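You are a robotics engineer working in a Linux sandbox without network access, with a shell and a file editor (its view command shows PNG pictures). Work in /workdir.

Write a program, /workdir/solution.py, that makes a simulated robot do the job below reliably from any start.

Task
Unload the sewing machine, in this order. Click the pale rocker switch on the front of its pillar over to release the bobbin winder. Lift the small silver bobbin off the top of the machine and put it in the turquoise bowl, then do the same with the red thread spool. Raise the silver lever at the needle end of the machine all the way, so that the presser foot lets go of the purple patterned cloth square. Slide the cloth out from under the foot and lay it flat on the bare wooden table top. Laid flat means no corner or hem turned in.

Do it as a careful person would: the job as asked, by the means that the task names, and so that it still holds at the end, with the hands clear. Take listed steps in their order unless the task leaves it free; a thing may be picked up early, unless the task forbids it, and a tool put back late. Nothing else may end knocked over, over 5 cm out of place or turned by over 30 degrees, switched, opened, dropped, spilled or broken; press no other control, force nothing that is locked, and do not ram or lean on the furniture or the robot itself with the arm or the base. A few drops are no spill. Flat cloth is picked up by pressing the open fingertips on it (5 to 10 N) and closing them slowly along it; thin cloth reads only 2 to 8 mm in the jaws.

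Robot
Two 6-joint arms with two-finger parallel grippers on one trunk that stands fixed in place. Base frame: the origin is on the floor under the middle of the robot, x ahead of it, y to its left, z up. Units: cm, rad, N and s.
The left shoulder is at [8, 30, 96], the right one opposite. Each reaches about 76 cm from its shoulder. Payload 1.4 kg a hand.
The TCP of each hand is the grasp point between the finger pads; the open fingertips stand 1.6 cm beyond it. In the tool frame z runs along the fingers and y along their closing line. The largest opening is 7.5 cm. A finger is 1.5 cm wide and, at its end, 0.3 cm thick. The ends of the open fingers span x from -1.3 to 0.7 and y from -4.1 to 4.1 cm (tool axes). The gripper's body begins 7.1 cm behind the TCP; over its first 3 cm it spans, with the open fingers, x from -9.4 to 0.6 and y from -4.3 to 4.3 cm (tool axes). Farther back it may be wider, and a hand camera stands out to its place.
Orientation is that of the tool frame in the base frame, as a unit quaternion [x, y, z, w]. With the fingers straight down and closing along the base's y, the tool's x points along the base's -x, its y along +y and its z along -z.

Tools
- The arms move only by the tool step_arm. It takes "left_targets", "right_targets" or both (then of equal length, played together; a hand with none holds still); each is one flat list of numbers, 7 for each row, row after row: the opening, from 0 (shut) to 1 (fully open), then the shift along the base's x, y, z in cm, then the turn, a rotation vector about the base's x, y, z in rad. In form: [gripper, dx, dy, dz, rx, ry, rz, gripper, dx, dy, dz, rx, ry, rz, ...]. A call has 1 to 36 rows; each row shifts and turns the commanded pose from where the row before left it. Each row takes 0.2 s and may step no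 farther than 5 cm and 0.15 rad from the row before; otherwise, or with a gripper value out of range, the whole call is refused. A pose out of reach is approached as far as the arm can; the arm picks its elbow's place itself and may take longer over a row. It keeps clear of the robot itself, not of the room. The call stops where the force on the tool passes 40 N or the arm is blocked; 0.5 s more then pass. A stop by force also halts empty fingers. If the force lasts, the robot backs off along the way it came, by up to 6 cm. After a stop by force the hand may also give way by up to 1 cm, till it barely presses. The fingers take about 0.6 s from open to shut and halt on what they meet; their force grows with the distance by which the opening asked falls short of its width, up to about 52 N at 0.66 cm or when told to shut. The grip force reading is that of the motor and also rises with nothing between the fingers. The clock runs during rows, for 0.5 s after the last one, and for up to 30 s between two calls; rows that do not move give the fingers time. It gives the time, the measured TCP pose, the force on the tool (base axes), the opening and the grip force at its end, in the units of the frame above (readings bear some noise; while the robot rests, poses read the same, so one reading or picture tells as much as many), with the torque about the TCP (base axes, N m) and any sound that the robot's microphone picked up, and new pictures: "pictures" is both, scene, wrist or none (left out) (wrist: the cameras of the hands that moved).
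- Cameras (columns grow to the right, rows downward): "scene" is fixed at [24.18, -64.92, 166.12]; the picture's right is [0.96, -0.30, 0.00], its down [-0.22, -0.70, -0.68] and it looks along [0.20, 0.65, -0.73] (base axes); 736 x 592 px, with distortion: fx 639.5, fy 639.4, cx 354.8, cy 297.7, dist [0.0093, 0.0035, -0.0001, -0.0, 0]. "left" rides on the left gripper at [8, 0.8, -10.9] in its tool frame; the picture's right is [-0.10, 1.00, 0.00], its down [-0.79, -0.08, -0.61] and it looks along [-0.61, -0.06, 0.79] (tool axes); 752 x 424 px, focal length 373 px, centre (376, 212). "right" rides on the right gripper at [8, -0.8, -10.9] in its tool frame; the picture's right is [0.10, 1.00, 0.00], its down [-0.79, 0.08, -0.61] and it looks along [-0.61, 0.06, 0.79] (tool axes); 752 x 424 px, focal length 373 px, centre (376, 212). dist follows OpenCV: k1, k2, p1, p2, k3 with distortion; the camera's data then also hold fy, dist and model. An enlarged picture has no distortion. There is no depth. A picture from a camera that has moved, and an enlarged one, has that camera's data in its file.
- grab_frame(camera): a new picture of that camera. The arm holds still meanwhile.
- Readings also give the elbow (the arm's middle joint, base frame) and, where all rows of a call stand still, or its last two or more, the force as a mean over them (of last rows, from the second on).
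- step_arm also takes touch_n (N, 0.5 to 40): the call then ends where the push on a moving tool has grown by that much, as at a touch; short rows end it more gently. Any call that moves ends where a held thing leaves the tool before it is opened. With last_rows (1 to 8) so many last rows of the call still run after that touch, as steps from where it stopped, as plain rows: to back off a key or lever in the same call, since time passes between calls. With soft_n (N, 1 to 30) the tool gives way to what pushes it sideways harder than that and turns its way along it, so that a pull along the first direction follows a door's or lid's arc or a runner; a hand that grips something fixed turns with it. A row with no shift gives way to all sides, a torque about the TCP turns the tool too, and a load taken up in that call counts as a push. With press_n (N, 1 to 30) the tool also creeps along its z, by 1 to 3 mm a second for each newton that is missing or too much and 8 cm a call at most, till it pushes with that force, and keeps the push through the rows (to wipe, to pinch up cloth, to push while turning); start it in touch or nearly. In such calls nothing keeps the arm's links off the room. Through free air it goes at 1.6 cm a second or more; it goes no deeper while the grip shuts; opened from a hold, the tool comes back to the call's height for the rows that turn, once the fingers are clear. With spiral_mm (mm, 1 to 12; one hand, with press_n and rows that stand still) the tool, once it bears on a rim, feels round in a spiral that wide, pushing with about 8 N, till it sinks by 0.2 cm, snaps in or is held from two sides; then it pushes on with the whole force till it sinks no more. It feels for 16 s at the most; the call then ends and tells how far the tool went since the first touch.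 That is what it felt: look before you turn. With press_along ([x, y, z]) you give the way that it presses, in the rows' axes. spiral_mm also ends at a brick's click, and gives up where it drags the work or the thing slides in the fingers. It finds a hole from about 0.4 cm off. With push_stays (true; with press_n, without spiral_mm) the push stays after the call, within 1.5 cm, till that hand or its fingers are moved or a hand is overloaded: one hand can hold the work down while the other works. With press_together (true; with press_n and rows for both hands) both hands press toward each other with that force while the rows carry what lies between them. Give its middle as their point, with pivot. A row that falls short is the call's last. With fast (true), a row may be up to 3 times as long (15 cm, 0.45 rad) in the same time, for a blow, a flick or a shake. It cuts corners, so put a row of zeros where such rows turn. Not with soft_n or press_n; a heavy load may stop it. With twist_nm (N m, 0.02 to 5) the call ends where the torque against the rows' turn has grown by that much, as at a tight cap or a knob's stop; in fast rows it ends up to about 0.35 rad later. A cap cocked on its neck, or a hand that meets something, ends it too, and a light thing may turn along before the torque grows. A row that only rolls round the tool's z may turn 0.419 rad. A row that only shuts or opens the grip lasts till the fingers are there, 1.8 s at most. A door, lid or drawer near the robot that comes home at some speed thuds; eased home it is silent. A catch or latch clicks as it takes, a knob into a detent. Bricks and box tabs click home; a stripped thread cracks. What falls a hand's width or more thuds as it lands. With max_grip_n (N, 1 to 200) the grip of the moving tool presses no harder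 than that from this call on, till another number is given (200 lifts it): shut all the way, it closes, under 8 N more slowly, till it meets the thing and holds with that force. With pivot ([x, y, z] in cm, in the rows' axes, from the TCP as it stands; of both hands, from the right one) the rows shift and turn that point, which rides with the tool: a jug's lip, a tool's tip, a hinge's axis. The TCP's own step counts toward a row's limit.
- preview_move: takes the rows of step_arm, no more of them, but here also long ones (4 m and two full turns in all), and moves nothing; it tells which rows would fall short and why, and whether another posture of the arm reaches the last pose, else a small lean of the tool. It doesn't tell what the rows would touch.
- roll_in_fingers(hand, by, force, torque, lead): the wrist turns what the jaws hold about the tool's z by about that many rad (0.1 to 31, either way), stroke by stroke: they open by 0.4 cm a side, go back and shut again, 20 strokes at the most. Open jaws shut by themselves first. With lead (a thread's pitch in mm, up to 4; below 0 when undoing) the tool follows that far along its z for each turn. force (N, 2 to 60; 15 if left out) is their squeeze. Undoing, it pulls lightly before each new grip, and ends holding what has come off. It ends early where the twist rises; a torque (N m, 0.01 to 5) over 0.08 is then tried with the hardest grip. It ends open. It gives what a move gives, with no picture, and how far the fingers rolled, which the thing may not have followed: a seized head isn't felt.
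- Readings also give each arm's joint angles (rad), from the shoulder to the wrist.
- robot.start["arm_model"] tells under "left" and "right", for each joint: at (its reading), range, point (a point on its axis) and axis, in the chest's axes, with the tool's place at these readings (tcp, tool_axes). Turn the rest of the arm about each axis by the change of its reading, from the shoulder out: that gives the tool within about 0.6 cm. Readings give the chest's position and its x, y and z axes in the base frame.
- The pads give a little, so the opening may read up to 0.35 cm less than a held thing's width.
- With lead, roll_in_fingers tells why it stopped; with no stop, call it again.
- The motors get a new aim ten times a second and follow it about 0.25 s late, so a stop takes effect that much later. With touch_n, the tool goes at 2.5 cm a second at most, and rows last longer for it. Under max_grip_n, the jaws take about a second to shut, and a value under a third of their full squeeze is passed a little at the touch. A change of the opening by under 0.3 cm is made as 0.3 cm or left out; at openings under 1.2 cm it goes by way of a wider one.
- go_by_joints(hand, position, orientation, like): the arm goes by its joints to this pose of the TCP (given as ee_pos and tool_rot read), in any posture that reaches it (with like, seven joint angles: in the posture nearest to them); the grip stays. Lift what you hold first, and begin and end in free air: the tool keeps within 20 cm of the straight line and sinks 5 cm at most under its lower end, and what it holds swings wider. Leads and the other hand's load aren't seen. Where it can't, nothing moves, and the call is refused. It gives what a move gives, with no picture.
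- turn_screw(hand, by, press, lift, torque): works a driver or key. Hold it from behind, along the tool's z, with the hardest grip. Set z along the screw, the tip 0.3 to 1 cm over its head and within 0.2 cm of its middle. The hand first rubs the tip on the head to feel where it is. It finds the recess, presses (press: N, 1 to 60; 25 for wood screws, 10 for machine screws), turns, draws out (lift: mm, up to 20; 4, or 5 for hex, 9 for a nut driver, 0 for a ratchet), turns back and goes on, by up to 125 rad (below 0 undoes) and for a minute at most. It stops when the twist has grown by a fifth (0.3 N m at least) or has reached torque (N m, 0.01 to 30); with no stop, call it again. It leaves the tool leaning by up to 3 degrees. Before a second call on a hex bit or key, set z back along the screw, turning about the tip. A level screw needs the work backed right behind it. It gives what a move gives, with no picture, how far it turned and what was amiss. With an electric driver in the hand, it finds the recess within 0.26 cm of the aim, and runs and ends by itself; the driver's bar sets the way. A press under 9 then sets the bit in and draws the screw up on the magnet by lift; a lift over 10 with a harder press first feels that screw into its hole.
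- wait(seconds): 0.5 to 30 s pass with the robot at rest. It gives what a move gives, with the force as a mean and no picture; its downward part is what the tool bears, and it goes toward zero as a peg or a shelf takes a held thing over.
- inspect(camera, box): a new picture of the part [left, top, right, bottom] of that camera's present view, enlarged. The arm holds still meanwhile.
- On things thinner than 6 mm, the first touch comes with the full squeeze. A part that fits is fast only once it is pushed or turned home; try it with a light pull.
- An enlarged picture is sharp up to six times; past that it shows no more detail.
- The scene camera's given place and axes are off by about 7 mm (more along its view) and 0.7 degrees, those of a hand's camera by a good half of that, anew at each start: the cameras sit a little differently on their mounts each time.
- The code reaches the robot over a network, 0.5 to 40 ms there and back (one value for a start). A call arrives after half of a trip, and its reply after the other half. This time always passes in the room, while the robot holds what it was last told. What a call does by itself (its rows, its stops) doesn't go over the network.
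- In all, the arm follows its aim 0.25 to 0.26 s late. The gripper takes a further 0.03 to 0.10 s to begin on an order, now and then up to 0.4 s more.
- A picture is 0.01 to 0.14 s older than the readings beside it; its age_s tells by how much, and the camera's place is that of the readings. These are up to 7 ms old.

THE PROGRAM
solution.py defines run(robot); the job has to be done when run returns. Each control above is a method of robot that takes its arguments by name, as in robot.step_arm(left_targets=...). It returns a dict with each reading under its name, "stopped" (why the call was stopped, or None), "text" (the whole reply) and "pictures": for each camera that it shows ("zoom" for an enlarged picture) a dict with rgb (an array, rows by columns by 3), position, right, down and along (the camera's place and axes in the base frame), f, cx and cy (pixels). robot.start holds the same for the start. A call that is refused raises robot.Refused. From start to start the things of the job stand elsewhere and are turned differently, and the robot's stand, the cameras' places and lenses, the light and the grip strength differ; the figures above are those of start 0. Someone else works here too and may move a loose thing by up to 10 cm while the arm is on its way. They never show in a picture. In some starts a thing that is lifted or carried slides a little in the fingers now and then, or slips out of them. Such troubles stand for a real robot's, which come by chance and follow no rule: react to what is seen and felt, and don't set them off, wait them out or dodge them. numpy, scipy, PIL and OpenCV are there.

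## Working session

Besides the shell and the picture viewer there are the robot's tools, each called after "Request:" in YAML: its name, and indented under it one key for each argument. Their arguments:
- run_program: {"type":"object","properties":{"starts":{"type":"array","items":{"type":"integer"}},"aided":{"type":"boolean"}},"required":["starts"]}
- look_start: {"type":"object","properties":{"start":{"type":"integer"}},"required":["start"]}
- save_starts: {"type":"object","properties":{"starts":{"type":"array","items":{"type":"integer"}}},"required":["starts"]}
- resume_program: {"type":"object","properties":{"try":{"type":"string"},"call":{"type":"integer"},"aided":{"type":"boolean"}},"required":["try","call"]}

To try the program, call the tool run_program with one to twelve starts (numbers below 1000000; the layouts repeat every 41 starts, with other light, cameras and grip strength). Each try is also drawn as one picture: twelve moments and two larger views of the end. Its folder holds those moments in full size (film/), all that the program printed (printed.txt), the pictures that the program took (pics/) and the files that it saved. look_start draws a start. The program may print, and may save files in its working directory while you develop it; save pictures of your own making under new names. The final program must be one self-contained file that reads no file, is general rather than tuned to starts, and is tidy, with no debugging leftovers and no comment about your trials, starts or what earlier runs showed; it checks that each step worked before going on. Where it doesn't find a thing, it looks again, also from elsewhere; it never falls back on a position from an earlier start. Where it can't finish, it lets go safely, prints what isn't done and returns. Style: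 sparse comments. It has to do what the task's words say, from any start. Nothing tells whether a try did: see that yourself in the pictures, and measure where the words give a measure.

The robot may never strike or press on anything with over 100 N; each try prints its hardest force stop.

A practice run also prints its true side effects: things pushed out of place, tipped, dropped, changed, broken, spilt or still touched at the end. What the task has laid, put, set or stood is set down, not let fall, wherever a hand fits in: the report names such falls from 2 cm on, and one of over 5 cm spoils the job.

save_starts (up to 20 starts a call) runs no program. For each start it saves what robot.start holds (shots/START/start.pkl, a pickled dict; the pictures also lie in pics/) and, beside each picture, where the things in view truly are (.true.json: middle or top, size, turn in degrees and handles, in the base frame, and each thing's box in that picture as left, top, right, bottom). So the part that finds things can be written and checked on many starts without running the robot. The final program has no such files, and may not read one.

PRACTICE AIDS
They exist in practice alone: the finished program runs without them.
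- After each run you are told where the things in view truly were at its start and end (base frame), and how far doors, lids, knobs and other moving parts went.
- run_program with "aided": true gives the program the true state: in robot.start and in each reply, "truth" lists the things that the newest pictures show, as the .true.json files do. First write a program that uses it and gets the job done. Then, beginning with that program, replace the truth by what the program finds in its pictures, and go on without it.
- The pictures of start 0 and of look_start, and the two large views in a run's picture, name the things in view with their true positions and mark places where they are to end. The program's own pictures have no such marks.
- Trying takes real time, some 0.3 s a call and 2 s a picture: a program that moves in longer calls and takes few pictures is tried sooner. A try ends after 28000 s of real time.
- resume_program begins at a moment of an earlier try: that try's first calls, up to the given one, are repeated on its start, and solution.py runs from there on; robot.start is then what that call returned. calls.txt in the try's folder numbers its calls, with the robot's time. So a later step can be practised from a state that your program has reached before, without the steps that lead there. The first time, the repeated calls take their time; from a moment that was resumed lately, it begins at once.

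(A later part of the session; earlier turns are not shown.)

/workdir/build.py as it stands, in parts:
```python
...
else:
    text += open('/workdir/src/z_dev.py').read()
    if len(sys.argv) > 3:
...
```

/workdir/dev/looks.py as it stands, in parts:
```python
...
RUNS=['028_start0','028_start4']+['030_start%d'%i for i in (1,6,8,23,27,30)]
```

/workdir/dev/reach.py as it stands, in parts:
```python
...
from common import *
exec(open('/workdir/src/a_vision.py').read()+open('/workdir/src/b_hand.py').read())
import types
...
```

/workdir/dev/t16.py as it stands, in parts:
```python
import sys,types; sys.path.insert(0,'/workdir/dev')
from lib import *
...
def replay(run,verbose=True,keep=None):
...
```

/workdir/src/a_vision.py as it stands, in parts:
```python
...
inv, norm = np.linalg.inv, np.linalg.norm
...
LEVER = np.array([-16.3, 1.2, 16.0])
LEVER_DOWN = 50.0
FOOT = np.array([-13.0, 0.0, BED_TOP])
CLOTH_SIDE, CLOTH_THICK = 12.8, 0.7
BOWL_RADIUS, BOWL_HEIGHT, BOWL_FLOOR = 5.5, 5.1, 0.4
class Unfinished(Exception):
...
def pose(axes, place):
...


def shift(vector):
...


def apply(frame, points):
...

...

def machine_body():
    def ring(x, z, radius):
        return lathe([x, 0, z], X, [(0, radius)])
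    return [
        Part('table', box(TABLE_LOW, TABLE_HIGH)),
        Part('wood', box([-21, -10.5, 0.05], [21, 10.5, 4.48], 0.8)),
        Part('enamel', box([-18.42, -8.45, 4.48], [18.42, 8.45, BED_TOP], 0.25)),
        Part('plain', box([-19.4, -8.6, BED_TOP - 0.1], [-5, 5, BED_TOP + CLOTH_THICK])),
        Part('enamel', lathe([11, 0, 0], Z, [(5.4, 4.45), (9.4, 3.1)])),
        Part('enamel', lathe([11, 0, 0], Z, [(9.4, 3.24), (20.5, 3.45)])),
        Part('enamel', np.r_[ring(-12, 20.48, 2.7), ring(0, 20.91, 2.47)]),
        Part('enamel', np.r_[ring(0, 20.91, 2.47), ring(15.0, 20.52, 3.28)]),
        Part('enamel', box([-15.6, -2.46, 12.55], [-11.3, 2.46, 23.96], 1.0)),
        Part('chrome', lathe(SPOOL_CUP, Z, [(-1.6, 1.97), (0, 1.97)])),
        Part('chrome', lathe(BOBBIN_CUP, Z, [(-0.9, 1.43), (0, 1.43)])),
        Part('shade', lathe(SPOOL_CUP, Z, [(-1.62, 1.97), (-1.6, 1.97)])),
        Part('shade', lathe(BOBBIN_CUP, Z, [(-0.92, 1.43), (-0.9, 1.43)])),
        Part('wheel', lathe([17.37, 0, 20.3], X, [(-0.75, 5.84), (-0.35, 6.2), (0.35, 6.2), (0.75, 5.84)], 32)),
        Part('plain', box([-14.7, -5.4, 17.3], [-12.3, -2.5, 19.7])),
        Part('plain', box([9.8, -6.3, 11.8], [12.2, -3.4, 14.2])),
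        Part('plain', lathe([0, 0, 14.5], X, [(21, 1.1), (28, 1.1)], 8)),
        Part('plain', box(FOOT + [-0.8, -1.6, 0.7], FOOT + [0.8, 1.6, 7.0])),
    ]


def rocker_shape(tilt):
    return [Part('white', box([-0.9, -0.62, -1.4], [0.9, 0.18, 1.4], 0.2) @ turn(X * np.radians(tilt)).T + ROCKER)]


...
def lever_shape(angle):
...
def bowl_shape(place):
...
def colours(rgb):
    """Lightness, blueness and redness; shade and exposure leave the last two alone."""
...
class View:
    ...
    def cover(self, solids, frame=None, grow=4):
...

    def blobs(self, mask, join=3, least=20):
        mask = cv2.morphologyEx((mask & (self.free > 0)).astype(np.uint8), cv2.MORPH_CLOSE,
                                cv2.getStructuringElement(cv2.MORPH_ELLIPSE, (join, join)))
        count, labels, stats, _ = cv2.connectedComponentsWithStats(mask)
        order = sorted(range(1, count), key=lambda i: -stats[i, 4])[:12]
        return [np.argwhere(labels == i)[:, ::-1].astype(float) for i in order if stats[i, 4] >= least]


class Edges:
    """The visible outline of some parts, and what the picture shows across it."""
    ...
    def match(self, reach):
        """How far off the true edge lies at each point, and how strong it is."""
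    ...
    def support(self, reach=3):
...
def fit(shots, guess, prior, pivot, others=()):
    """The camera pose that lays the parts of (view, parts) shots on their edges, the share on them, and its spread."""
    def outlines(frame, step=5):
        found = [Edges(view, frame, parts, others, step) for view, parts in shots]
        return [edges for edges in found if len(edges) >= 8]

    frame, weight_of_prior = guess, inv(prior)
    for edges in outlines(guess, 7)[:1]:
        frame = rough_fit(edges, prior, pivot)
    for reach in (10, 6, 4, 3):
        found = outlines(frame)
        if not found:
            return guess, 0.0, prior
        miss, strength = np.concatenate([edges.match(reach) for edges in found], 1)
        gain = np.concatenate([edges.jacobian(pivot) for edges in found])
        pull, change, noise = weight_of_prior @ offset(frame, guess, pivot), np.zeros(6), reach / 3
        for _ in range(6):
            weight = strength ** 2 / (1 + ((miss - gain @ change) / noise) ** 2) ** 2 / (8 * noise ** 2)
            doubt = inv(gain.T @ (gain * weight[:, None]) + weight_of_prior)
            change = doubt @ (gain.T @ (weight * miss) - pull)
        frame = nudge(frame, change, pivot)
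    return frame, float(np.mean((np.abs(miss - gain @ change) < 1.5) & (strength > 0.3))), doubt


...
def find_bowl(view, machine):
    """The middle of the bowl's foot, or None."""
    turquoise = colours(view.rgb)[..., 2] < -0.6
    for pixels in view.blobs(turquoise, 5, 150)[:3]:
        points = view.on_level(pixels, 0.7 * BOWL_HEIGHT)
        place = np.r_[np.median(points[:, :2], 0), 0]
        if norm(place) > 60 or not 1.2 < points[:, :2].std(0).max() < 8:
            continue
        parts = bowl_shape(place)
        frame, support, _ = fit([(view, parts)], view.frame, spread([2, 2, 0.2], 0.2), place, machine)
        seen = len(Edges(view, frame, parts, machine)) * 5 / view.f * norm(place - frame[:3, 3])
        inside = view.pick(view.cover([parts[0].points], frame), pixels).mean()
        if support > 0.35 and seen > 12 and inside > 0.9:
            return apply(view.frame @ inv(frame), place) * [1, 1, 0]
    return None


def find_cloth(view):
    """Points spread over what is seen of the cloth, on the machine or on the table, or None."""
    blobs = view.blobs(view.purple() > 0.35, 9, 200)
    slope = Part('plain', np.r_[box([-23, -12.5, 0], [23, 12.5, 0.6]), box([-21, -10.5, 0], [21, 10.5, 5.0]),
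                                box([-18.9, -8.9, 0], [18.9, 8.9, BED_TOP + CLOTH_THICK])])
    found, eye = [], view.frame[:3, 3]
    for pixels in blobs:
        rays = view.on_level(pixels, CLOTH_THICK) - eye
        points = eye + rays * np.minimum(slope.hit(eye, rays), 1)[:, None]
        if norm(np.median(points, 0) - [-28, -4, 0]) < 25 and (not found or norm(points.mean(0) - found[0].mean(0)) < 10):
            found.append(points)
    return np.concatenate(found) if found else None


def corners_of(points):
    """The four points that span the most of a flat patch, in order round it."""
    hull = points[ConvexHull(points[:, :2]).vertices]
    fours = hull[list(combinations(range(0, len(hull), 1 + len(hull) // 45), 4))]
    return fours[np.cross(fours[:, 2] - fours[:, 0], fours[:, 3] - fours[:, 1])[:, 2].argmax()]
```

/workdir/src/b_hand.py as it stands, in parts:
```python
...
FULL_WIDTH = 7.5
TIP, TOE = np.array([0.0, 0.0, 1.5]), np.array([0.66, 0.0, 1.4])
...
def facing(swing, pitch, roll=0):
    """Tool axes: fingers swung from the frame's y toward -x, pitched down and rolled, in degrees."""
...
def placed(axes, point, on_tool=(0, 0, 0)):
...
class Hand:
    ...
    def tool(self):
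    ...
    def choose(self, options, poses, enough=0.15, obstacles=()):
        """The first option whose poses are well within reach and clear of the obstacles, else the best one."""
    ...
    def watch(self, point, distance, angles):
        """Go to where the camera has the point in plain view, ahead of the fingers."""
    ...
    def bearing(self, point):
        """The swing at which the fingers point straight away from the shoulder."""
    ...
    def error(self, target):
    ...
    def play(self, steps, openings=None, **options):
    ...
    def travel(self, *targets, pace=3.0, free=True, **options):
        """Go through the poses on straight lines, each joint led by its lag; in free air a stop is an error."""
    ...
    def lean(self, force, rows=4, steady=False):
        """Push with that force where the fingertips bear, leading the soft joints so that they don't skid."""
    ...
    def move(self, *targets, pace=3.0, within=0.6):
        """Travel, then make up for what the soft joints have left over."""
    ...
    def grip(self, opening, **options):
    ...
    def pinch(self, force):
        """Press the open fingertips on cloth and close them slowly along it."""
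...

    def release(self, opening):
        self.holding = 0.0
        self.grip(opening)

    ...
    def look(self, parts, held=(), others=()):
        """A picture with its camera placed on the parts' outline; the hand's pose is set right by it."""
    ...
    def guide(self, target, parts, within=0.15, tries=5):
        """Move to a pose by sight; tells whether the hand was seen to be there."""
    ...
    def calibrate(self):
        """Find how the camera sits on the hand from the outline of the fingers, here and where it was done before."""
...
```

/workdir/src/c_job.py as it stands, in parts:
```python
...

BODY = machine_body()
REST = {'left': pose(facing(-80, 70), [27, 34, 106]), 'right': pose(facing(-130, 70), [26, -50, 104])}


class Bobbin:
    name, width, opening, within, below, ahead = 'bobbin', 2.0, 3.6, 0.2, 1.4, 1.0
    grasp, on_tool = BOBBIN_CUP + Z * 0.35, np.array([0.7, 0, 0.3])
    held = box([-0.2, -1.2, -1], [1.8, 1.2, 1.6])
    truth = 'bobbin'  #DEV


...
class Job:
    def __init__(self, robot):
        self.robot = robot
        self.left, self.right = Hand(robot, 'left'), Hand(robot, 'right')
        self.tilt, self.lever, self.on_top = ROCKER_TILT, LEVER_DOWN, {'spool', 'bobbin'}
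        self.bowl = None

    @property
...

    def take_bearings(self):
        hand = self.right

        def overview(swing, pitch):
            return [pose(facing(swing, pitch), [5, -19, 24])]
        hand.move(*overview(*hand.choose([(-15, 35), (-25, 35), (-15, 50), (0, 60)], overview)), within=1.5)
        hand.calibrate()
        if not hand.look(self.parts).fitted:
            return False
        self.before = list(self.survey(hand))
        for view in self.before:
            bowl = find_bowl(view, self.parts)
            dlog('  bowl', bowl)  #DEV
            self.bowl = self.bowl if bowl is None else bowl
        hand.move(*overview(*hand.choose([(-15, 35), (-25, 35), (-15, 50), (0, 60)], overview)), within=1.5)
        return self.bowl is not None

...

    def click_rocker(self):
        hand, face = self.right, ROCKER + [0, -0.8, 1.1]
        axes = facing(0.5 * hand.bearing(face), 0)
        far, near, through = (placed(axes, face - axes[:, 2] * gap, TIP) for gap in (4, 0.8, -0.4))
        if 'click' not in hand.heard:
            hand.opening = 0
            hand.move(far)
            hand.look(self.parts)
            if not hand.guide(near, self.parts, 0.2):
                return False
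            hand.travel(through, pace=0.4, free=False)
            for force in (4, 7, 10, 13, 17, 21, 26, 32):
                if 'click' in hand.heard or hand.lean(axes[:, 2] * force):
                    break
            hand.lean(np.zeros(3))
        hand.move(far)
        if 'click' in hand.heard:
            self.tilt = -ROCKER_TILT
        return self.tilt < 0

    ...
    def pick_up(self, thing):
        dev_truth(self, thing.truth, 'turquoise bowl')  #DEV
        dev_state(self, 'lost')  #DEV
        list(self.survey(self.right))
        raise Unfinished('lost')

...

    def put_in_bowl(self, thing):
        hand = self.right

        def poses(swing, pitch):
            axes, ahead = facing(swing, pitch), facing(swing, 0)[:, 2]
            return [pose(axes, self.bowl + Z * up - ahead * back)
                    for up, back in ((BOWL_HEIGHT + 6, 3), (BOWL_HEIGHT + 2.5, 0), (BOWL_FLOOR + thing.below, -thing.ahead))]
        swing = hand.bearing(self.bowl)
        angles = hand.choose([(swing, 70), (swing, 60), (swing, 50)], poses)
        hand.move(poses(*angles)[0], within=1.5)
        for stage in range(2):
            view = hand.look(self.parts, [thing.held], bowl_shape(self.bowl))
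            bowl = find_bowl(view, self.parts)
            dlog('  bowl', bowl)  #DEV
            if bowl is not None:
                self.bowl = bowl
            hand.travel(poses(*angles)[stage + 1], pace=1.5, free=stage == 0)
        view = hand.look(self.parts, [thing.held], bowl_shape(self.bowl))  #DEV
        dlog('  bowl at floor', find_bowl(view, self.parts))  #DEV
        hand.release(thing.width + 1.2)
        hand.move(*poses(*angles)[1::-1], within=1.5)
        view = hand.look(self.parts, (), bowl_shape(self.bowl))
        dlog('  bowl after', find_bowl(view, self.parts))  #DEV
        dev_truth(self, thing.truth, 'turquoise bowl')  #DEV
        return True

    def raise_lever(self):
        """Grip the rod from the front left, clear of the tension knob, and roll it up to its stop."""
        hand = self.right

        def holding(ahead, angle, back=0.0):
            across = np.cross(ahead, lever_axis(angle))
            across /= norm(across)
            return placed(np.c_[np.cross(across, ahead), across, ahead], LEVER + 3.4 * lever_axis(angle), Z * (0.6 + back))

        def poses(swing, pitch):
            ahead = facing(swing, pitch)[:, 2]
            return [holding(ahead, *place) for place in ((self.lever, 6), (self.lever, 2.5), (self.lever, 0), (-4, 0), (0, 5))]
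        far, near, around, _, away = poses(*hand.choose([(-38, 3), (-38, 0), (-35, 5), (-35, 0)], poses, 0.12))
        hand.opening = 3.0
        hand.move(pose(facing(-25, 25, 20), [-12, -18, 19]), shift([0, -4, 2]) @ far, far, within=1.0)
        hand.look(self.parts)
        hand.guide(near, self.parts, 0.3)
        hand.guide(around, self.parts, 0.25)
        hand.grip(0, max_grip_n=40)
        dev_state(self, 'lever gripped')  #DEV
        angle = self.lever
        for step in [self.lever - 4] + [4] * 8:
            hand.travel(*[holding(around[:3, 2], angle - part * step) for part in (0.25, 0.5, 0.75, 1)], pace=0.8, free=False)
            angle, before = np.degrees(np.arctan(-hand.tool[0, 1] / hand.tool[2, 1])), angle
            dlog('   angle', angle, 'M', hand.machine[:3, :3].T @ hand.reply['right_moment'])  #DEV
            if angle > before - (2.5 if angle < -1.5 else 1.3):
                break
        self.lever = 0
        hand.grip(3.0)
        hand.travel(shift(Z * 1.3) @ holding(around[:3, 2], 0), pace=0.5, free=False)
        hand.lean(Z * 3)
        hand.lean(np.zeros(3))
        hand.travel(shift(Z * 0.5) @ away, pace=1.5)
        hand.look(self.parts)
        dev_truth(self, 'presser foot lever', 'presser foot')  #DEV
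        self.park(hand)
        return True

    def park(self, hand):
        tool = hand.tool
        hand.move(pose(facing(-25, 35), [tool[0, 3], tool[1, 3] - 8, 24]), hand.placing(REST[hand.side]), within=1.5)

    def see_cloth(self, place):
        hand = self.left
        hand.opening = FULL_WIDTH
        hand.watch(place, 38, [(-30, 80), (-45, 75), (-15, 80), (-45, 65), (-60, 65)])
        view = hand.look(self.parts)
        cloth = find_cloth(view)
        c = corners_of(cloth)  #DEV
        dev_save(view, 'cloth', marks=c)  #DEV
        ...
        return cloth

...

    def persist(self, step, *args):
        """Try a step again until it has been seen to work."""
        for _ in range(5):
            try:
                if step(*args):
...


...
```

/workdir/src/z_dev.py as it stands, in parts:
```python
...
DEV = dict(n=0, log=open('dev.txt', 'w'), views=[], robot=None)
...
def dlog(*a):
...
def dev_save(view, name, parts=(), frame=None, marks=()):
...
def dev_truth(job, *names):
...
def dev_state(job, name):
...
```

View /workdir/view/a.png

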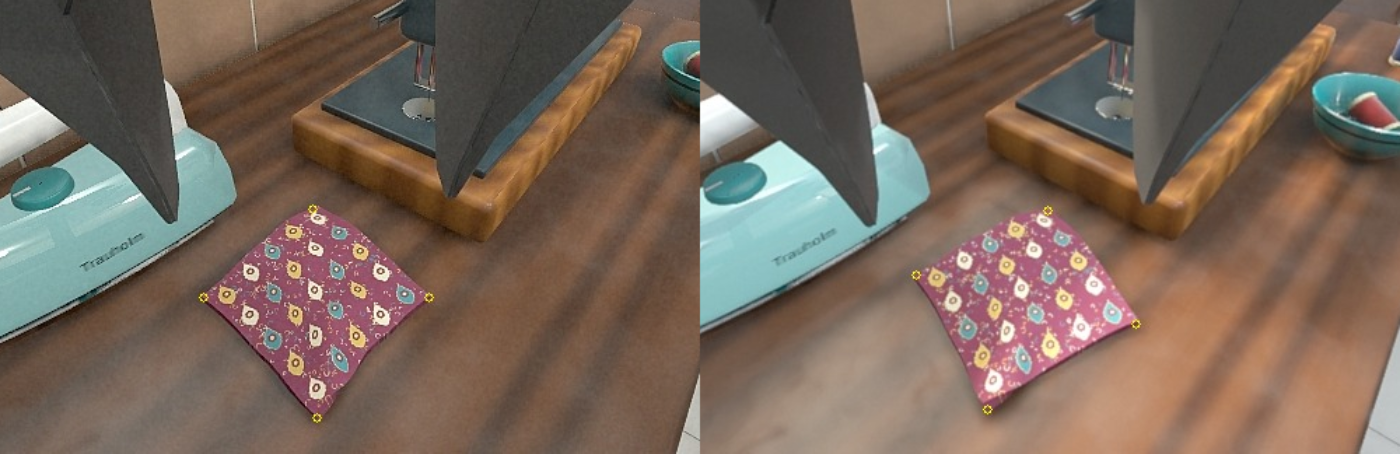

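```bash
cd /workdir; python3 - <<'E'
p='src/a_vision.py'; s=open(p).read()
s=s.replace('''def corners_of(points):''','''def find_lever(view, expected):
    """The lever's angle in degrees; the expected one unless the picture speaks against it."""
    def evidence(angle):
        return Edges(view, view.frame, lever_shape(angle), BODY, 2).support(4)
    best = max(np.arange(0, LEVER_DOWN + 1, 5), key=evidence)
    return best if evidence(best) > evidence(expected) + 0.2 else expected


def corners_of(points):''')
s=s.rstrip('\n')+'''


def lies_flat(cloth):
    """Whether the cloth is all on the table and has the outline of a whole square."""
    square = ConvexHull(corners_of(cloth)[:, :2]).volume
    dlog('  FLAT', cloth[:, 2].max(), square / CLOTH_SIDE ** 2, ConvexHull(cloth[:, :2]).volume / square)  #DEV
    return (cloth[:, 2].max() < CLOTH_THICK + 0.3 and square > 0.8 * CLOTH_SIDE ** 2
            and ConvexHull(cloth[:, :2]).volume < 1.09 * square)


def pinch_spot(cloth):
    """A place well inside the cloth's front left corner, on the bed or on the table but not between them."""
    sides = ConvexHull(cloth[:, :2]).equations
    inside = -(cloth[:, :2] @ sides[:, :2].T + sides[:, 2]).max(1)
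    unbacked = np.maximum(0, np.minimum(-15.5 - cloth[:, 0], cloth[:, 0] + 24.5))
    return cloth[np.argmin(cloth[:, :2] @ [0.7, 0.7] + 3 * np.maximum(0, 3.1 - inside) + 3 * unbacked)]
'''
s=s.replace("def machine_body():","def machine_body():")
s=s.replace('''def rocker_shape(tilt):''','''BODY = machine_body()


def rocker_shape(tilt):''')
open(p,'w').write(s)

p='src/c_job.py'; s=open(p).read()
s=s.replace("BODY = machine_body()\n","")
s=s.replace("'bobbin', 2.0, 3.6, 0.2, 1.4, 1.0","'bobbin', 2.0, 3.6, 0.2, 1.5, 0.0")
s=s.replace("        self.bowl = None\n","        self.bowl, self.cloth, self.pinches = None, FOOT, 0\n")
a=s.index("    def see_cloth("); b=s.index("    def persist(")
s=s[:a]+'''    def see_cloth(self):
        """Points all over the cloth, seen whole from above."""
        hand = self.left
        hand.opening = FULL_WIDTH
        for elsewhere in ([-24, -4, 2], [-36, -8, 0], FOOT, [-24, -12, 0]):
            hand.watch(self.cloth, 38, [(-30, 80), (-45, 75), (-15, 80), (-45, 65), (-60, 65), (-15, 90), (0, 90)])
            if len(hand.shots) < 4:
                hand.calibrate()
                hand.grip(FULL_WIDTH)
            view = hand.look(self.parts)
            cloth = find_cloth(view) if view.fitted else None
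            watched, self.cloth = self.cloth, elsewhere if cloth is None else cloth.mean(0)
            if cloth is not None and norm(self.cloth - watched) < 5:
                c = corners_of(cloth)  #DEV
                dev_save(view, 'cloth', marks=np.r_[c, [pinch_spot(cloth)]])  #DEV
                dlog('  CLOTH', c.round(1).tolist(), 'sides', norm(c - np.roll(c, 1, 0), axis=1), 'spot', pinch_spot(cloth))  #DEV
                return cloth
        raise Unfinished('the cloth is not to be seen')

    def lay_cloth(self):
        """Pinch the front left corner and draw the cloth down onto the table behind it."""
        hand = self.left
        if not hand.shots:
            hand.calibrate()
        cloth = self.see_cloth()
        dev_truth(self, 'unsewn pot holder')  #DEV
        if lies_flat(cloth):
            return True
        spot = pinch_spot(cloth)
        steep = [(-45, 58), (-45, 65), (-30, 65), (-30, 75), (-30, 85), (-15, 85)]
        hand.opening = 4.0
        start = hand.choose([(-50, pitch) for pitch in (50, 40, 35, 30, 25, 22)] if spot[2] > 4 else steep,
                            lambda *angles: [placed(facing(*angles), spot, TOE)], 0.12, BODY[4:])
        axes, goal = facing(*start), np.array([np.clip(spot[0] - 8, -46, -36.5), -6, 0])

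        def path(*end):
            for way, turned in ((0.33, 0.15), (0.55, 0.55), (0.76, 0.85), (1, 1)):
                place = spot + way * (goal - spot)
                place[2] = np.interp(place[0], [goal[0] + 5, -27, -22.5], [0.9, 2.5, 6.5])
                yield placed(facing(*np.add(start, turned * np.subtract(end, start))), place, TOE)
        end = hand.choose(steep, lambda *angles: list(path(*angles)))
        hand.move(placed(axes, spot + [-5, -5, 6], TOE), placed(axes, spot + Z * 2 - axes[:, 2] * 2, TOE))
        hand.look(self.parts)
        hand.guide(placed(axes, spot + Z, TOE), self.parts, 0.3)
        hand.travel(placed(axes, spot, TOE), free=False)
        self.pinches += 1
        held = hand.pinch(min(5 + self.pinches, 9)) > 0.1
        dev_state(self, 'pinched')  #DEV
        for target in path(*end):
            if not held or hand.travel(target, pace=1.0, free=False):
                break
            held, self.cloth = hand.width > 0.1, cloth.mean(0) + apply(target, TOE) - spot
            dev_cloth(self)  #DEV
        else:
            hand.smooth(3.5)
        hand.release(4.5)
        hand.travel(shift([-3, -3, 4]) @ hand.tool)
        return False

'''+s[b:]
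s=s.replace("for _ in range(5):\n            try:","for _ in range(6):\n            try:")
a=s.index("        hand.opening = 3.0\n"); b=s.index("    def park(")
s=s[:a]+'''        hand.opening = 3.0
        if norm(hand.error(far)[0]) > 10:
            hand.travel(pose(facing(-25, 25, 20), [-12, -18, 19]), shift([0, -4, 2]) @ far)
        hand.move(far, within=1.0)
        hand.look(self.parts)
        hand.guide(near, self.parts, 0.3)
        hand.guide(around, self.parts, 0.25)
        held, angle = abs(hand.grip(0, max_grip_n=40) - LEVER_THICK) < 0.35, self.lever
        dev_state(self, 'lever gripped')  #DEV
        for step in ([max(self.lever - 4, 4)] + [4] * 8) * held:
            stopped = hand.travel(*[holding(around[:3, 2], angle - part * step) for part in (0.25, 0.5, 0.75, 1)], pace=0.8, free=False)
            angle, before = np.degrees(np.arctan(-hand.tool[0, 1] / hand.tool[2, 1])), angle
            held = hand.width > 0.5
            dlog('   angle', angle, 'M', hand.machine[:3, :3].T @ hand.reply['right_moment'])  #DEV
            if stopped or not held or angle > before - (2.5 if angle < -1.5 else 1.3):
                break
        hand.grip(3.0)
        if held and angle < 8:
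            hand.travel(shift(Z * 1.3) @ holding(around[:3, 2], 0), pace=0.5, free=False)
            hand.lean(Z * 3)
            hand.lean(np.zeros(3))
            angle = 0
        self.lever = np.clip(angle, 0, LEVER_DOWN)
        hand.travel(shift(Z * 0.5) @ holding(around[:3, 2], self.lever, 5), pace=1.5)
        self.lever = find_lever(hand.look(self.parts), self.lever)
        dlog('  LEVER', self.lever)  #DEV
        dev_truth(self, 'presser foot lever', 'presser foot')  #DEV
        if self.lever == 0:
            self.park(hand)
        return self.lever == 0

'''+s[b:]
s=s.replace("far, near, around, _, away = poses","far, near, around, _, _ = poses")
open(p,'w').write(s)
p='src/a_vision.py'; s=open(p).read()
s=s.replace("LEVER_DOWN = 50.0","LEVER_DOWN, LEVER_THICK = 50.0, 0.95")
open(p,'w').write(s)
p='src/b_hand.py'; s=open(p).read()
s=s.replace('''    def release(self, opening):''','''    def smooth(self, force):
        """Open the fingertips slowly while they press, to spread the pinched fold again."""
        self.lean(-Z * force)
        openings, self.opening = np.linspace(1.3, 5, 9), 5
        self.play([np.zeros(6)] * 9, openings)
        self.lean(np.zeros(3))

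    def release(self, opening):''')
open(p,'w').write(s)
p='src/z_dev.py'; s=open(p).read()
s+='''

def dev_cloth(job):
    pass
'''
open(p,'w').write(s)
E
cat > dev/t22.py <<'E'
import sys; sys.path.insert(0,'/workdir/dev')
from t16 import *
for run in RUNS:
    res,_,_=replay(run,False)
    for r in [r for r in res if r[0][5] in ('spool','lever gripped')][::3]+res[-1:]:
        v=r[4]
        if r[0][5] in ('spool','lever gripped'): print(run[4:],r[0][0],r[0][3],' '.join('%02d'%(99*Edges(v,v.frame,lever_shape(a),BODY,2).support(4)) for a in range(0,51,5)))
E
python3 dev/t22.py
```

```text
start0 36 50 15 26 35 34 32 34 34 48 32 50 55
start0 39 50 31 27 22 22 24 27 31 40 45 54 89
start0 40 0 53 34 28 34 24 20 19 20 15 12 12
start4 35 50 33 25 33 22 21 30 30 25 34 48 25
start4 38 0 45 22 20 21 15 13 13 12 10 07 08
start4 38 0 45 22 20 21 15 13 13 12 10 07 08
start1 34 50 14 35 41 37 24 29 32 33 33 53 31
start1 37 50 24 29 36 38 36 38 39 48 39 54 76
start1 39 0 51 23 25 27 18 20 19 16 14 09 09
start6 39 50 24 19 13 13 16 18 25 41 48 68 72
start6 42 50 30 23 26 18 23 27 37 50 62 71 33
start6 45 50 16 13 13 13 17 15 27 28 29 38 75
start6 48 50 18 16 12 16 18 18 29 29 33 40 79
start6 50 0 53 27 49 26 28 17 17 21 23 21 18
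start8 34 50 49 24 16 24 36 26 30 37 33 39 37
start8 37 0 50 38 34 25 21 19 18 12 10 09 13
start8 37 0 50 38 34 25 21 19 18 12 10 09 13
start23 34 50 37 21 09 25 27 24 25 22 29 57 31
start23 37 0 63 24 17 18 16 08 09 10 11 10 07
start23 37 0 63 24 17 18 16 08 09 10 11 10 07
start30 37 50 12 30 34 23 20 25 33 31 24 45 49
start30 40 0 59 29 25 27 16 20 12 11 07 04 09
start30 40 0 59 29 25 27 16 20 12 11 07 04 09
```

```bash
cd /workdir; python3 - <<'E'
p='src/a_vision.py'; s=open(p).read()
s=s.replace('''    turquoise = colours(view.rgb)[..., 2] < -0.6
    for pixels in view.blobs(turquoise, 5, 150)[:3]:''','''    for pixels in view.blobs(view.turquoise(), 5, 150)[:3]:''')
s=s.replace('''    def blobs(self''','''    def turquoise(self):
        return colours(self.rgb)[..., 2] < -0.6

    def blobs(self''')
s=s.replace('''def find_cloth(view):''','''def shows_bowl(view, place):
    """Whether the picture is turquoise where a bowl at that place would be."""
    pixels = view.turquoise()[view.cover([bowl_shape(place)[0].points], grow=0) & (view.free > 0)]
    dlog('  turquoise', pixels.mean() if len(pixels) else None)  #DEV
    return len(pixels) > 200 and pixels.mean() > 0.5


def find_cloth(view):''')
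open(p,'w').write(s)
p='src/c_job.py'; s=open(p).read()
a=s.index("    def take_bearings("); b=s.index("    def click_rocker(")
s=s[:a]+'''    def face_machine(self):
        def overview(swing, pitch):
            return [pose(facing(swing, pitch), [5, -19, 24])]
        self.right.move(*overview(*self.right.choose([(-15, 35), (-25, 35), (-15, 50), (0, 60)], overview)), within=1.5)

    def take_bearings(self):
        hand = self.right
        self.face_machine()
        hand.calibrate()
        if not hand.look(self.parts).fitted:
            return False
        self.before = self.survey()
        return self.bowl is not None

    def survey(self, held=()):
        """Pictures from above of the table round the machine; the bowl is placed anew by them."""
        hand, views = self.right, []
        if not held:
            hand.opening = FULL_WIDTH
        for point in ([22, -10, 0], [-20, -10, 0], [4, -14, 0]):
            swing = hand.bearing(point)
            hand.watch(point, 42, [(swing / 2, 100), (swing, 100), (swing / 2, 90)] + [(swing, pitch) for pitch in (90, 80, 70, 60)])
            views.append(hand.look(self.parts, held))
            bowl = find_bowl(views[-1], self.parts)
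            dlog('  bowl', bowl)  #DEV
            if bowl is not None:
                self.bowl = bowl
        return views

'''+s[b:]
s=s.replace("""            hand.opening = 0
            hand.move(far)
""","""            hand.opening = 0
            hand.move(shift([-2, -6, 1]) @ far, far)
""")
s=s.replace("        list(self.survey(self.right))\n","        self.survey()\n")
a=s.index("    def put_in_bowl("); b=s.index("    def raise_lever(")
s=s[:a]+'''    def put_in_bowl(self, thing):
        hand, held = self.right, [thing.held]

        def poses(swing, pitch):
            axes, ahead = facing(swing, pitch), facing(swing, 0)[:, 2]
            return [pose(axes, self.bowl + Z * up - ahead * back)
                    for up, back in ((BOWL_HEIGHT + 6, 3), (BOWL_HEIGHT + 2.5, 0), (BOWL_FLOOR + thing.below, -thing.ahead))]
        swing = hand.bearing(self.bowl)
        angles = hand.choose([(swing, 70), (swing, 60), (swing, 50), (swing, 45)], poses)
        hand.move(poses(*angles)[0], within=1.5)
        for stage in range(3):
            if stage:
                hand.travel(poses(*angles)[stage], pace=1.5, free=stage == 1)
            view, last = hand.look(self.parts, held, bowl_shape(self.bowl)), self.bowl
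            bowl = find_bowl(view, self.parts) if stage < 2 else None
            dlog('  bowl', bowl)  #DEV
            self.bowl = last if bowl is None else bowl
            if norm(self.bowl - last) > 2 or not shows_bowl(view, self.bowl):
                hand.travel(shift(Z * max(1, BOWL_HEIGHT + 6 - hand.tool[2, 3])) @ hand.tool)
                if bowl is None:
                    self.survey(held)
                return False
        hand.release(thing.width + 1.2)
        hand.move(*poses(*angles)[1::-1], within=1.5)
        view = hand.look(self.parts, (), bowl_shape(self.bowl))
        dlog('  bowl after', find_bowl(view, self.parts))  #DEV
        dev_truth(self, thing.truth, 'turquoise bowl')  #DEV
        return True

'''+s[b:]
open(p,'w').write(s)
E
python3 build.py dev
cat > dev/sum.py <<'E'
import sys,glob,re
for r in sorted(glob.glob(f'/workdir/runs/{sys.argv[1]}_start*'),key=lambda r:int(r.split('start')[1])):
    t=open(r+'/dev.txt',errors='ignore').read(); out=[]; stage=0
    qs=[float(x) for x in re.findall(r'look v\d+ q (\S+)',t)]
    for l in t.splitlines():
        m=re.match(r'=== STATE (\d) ',l)
        if m: out.append('|')
        if l.startswith(('SLIPPED','BLOCKED','RETRY')): out.append(l[0])
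        if 'max_grip_n' in l and "'max_grip_n': 200" not in l or "'max_grip_n': 200" in l: out.append(re.search(r' w (\S+)',l)[1])
        if 'stopped in row' in l: out.append('<'+('left' if 'left the tool' in l else 'force' if 'force on' in l else 'blocked')+'>')
        if 'heard' in l: out.append('*'+l.split('heard:')[1].strip())
        if l.startswith('  FLAT'): out.append('F%.1f/%.2f/%.2f'%tuple(map(float,l.split()[1:4])))
        if l.startswith('  LEVER'): out.append('L'+l.split()[1][:3])
        if l.startswith('  turquoise'): out.append('t'+l.split()[1][2:4])
    print(r.split('start')[1],'q<%.2f'%min(qs or [0]),' '.join(out))
E
```

```text
1309 lines
```

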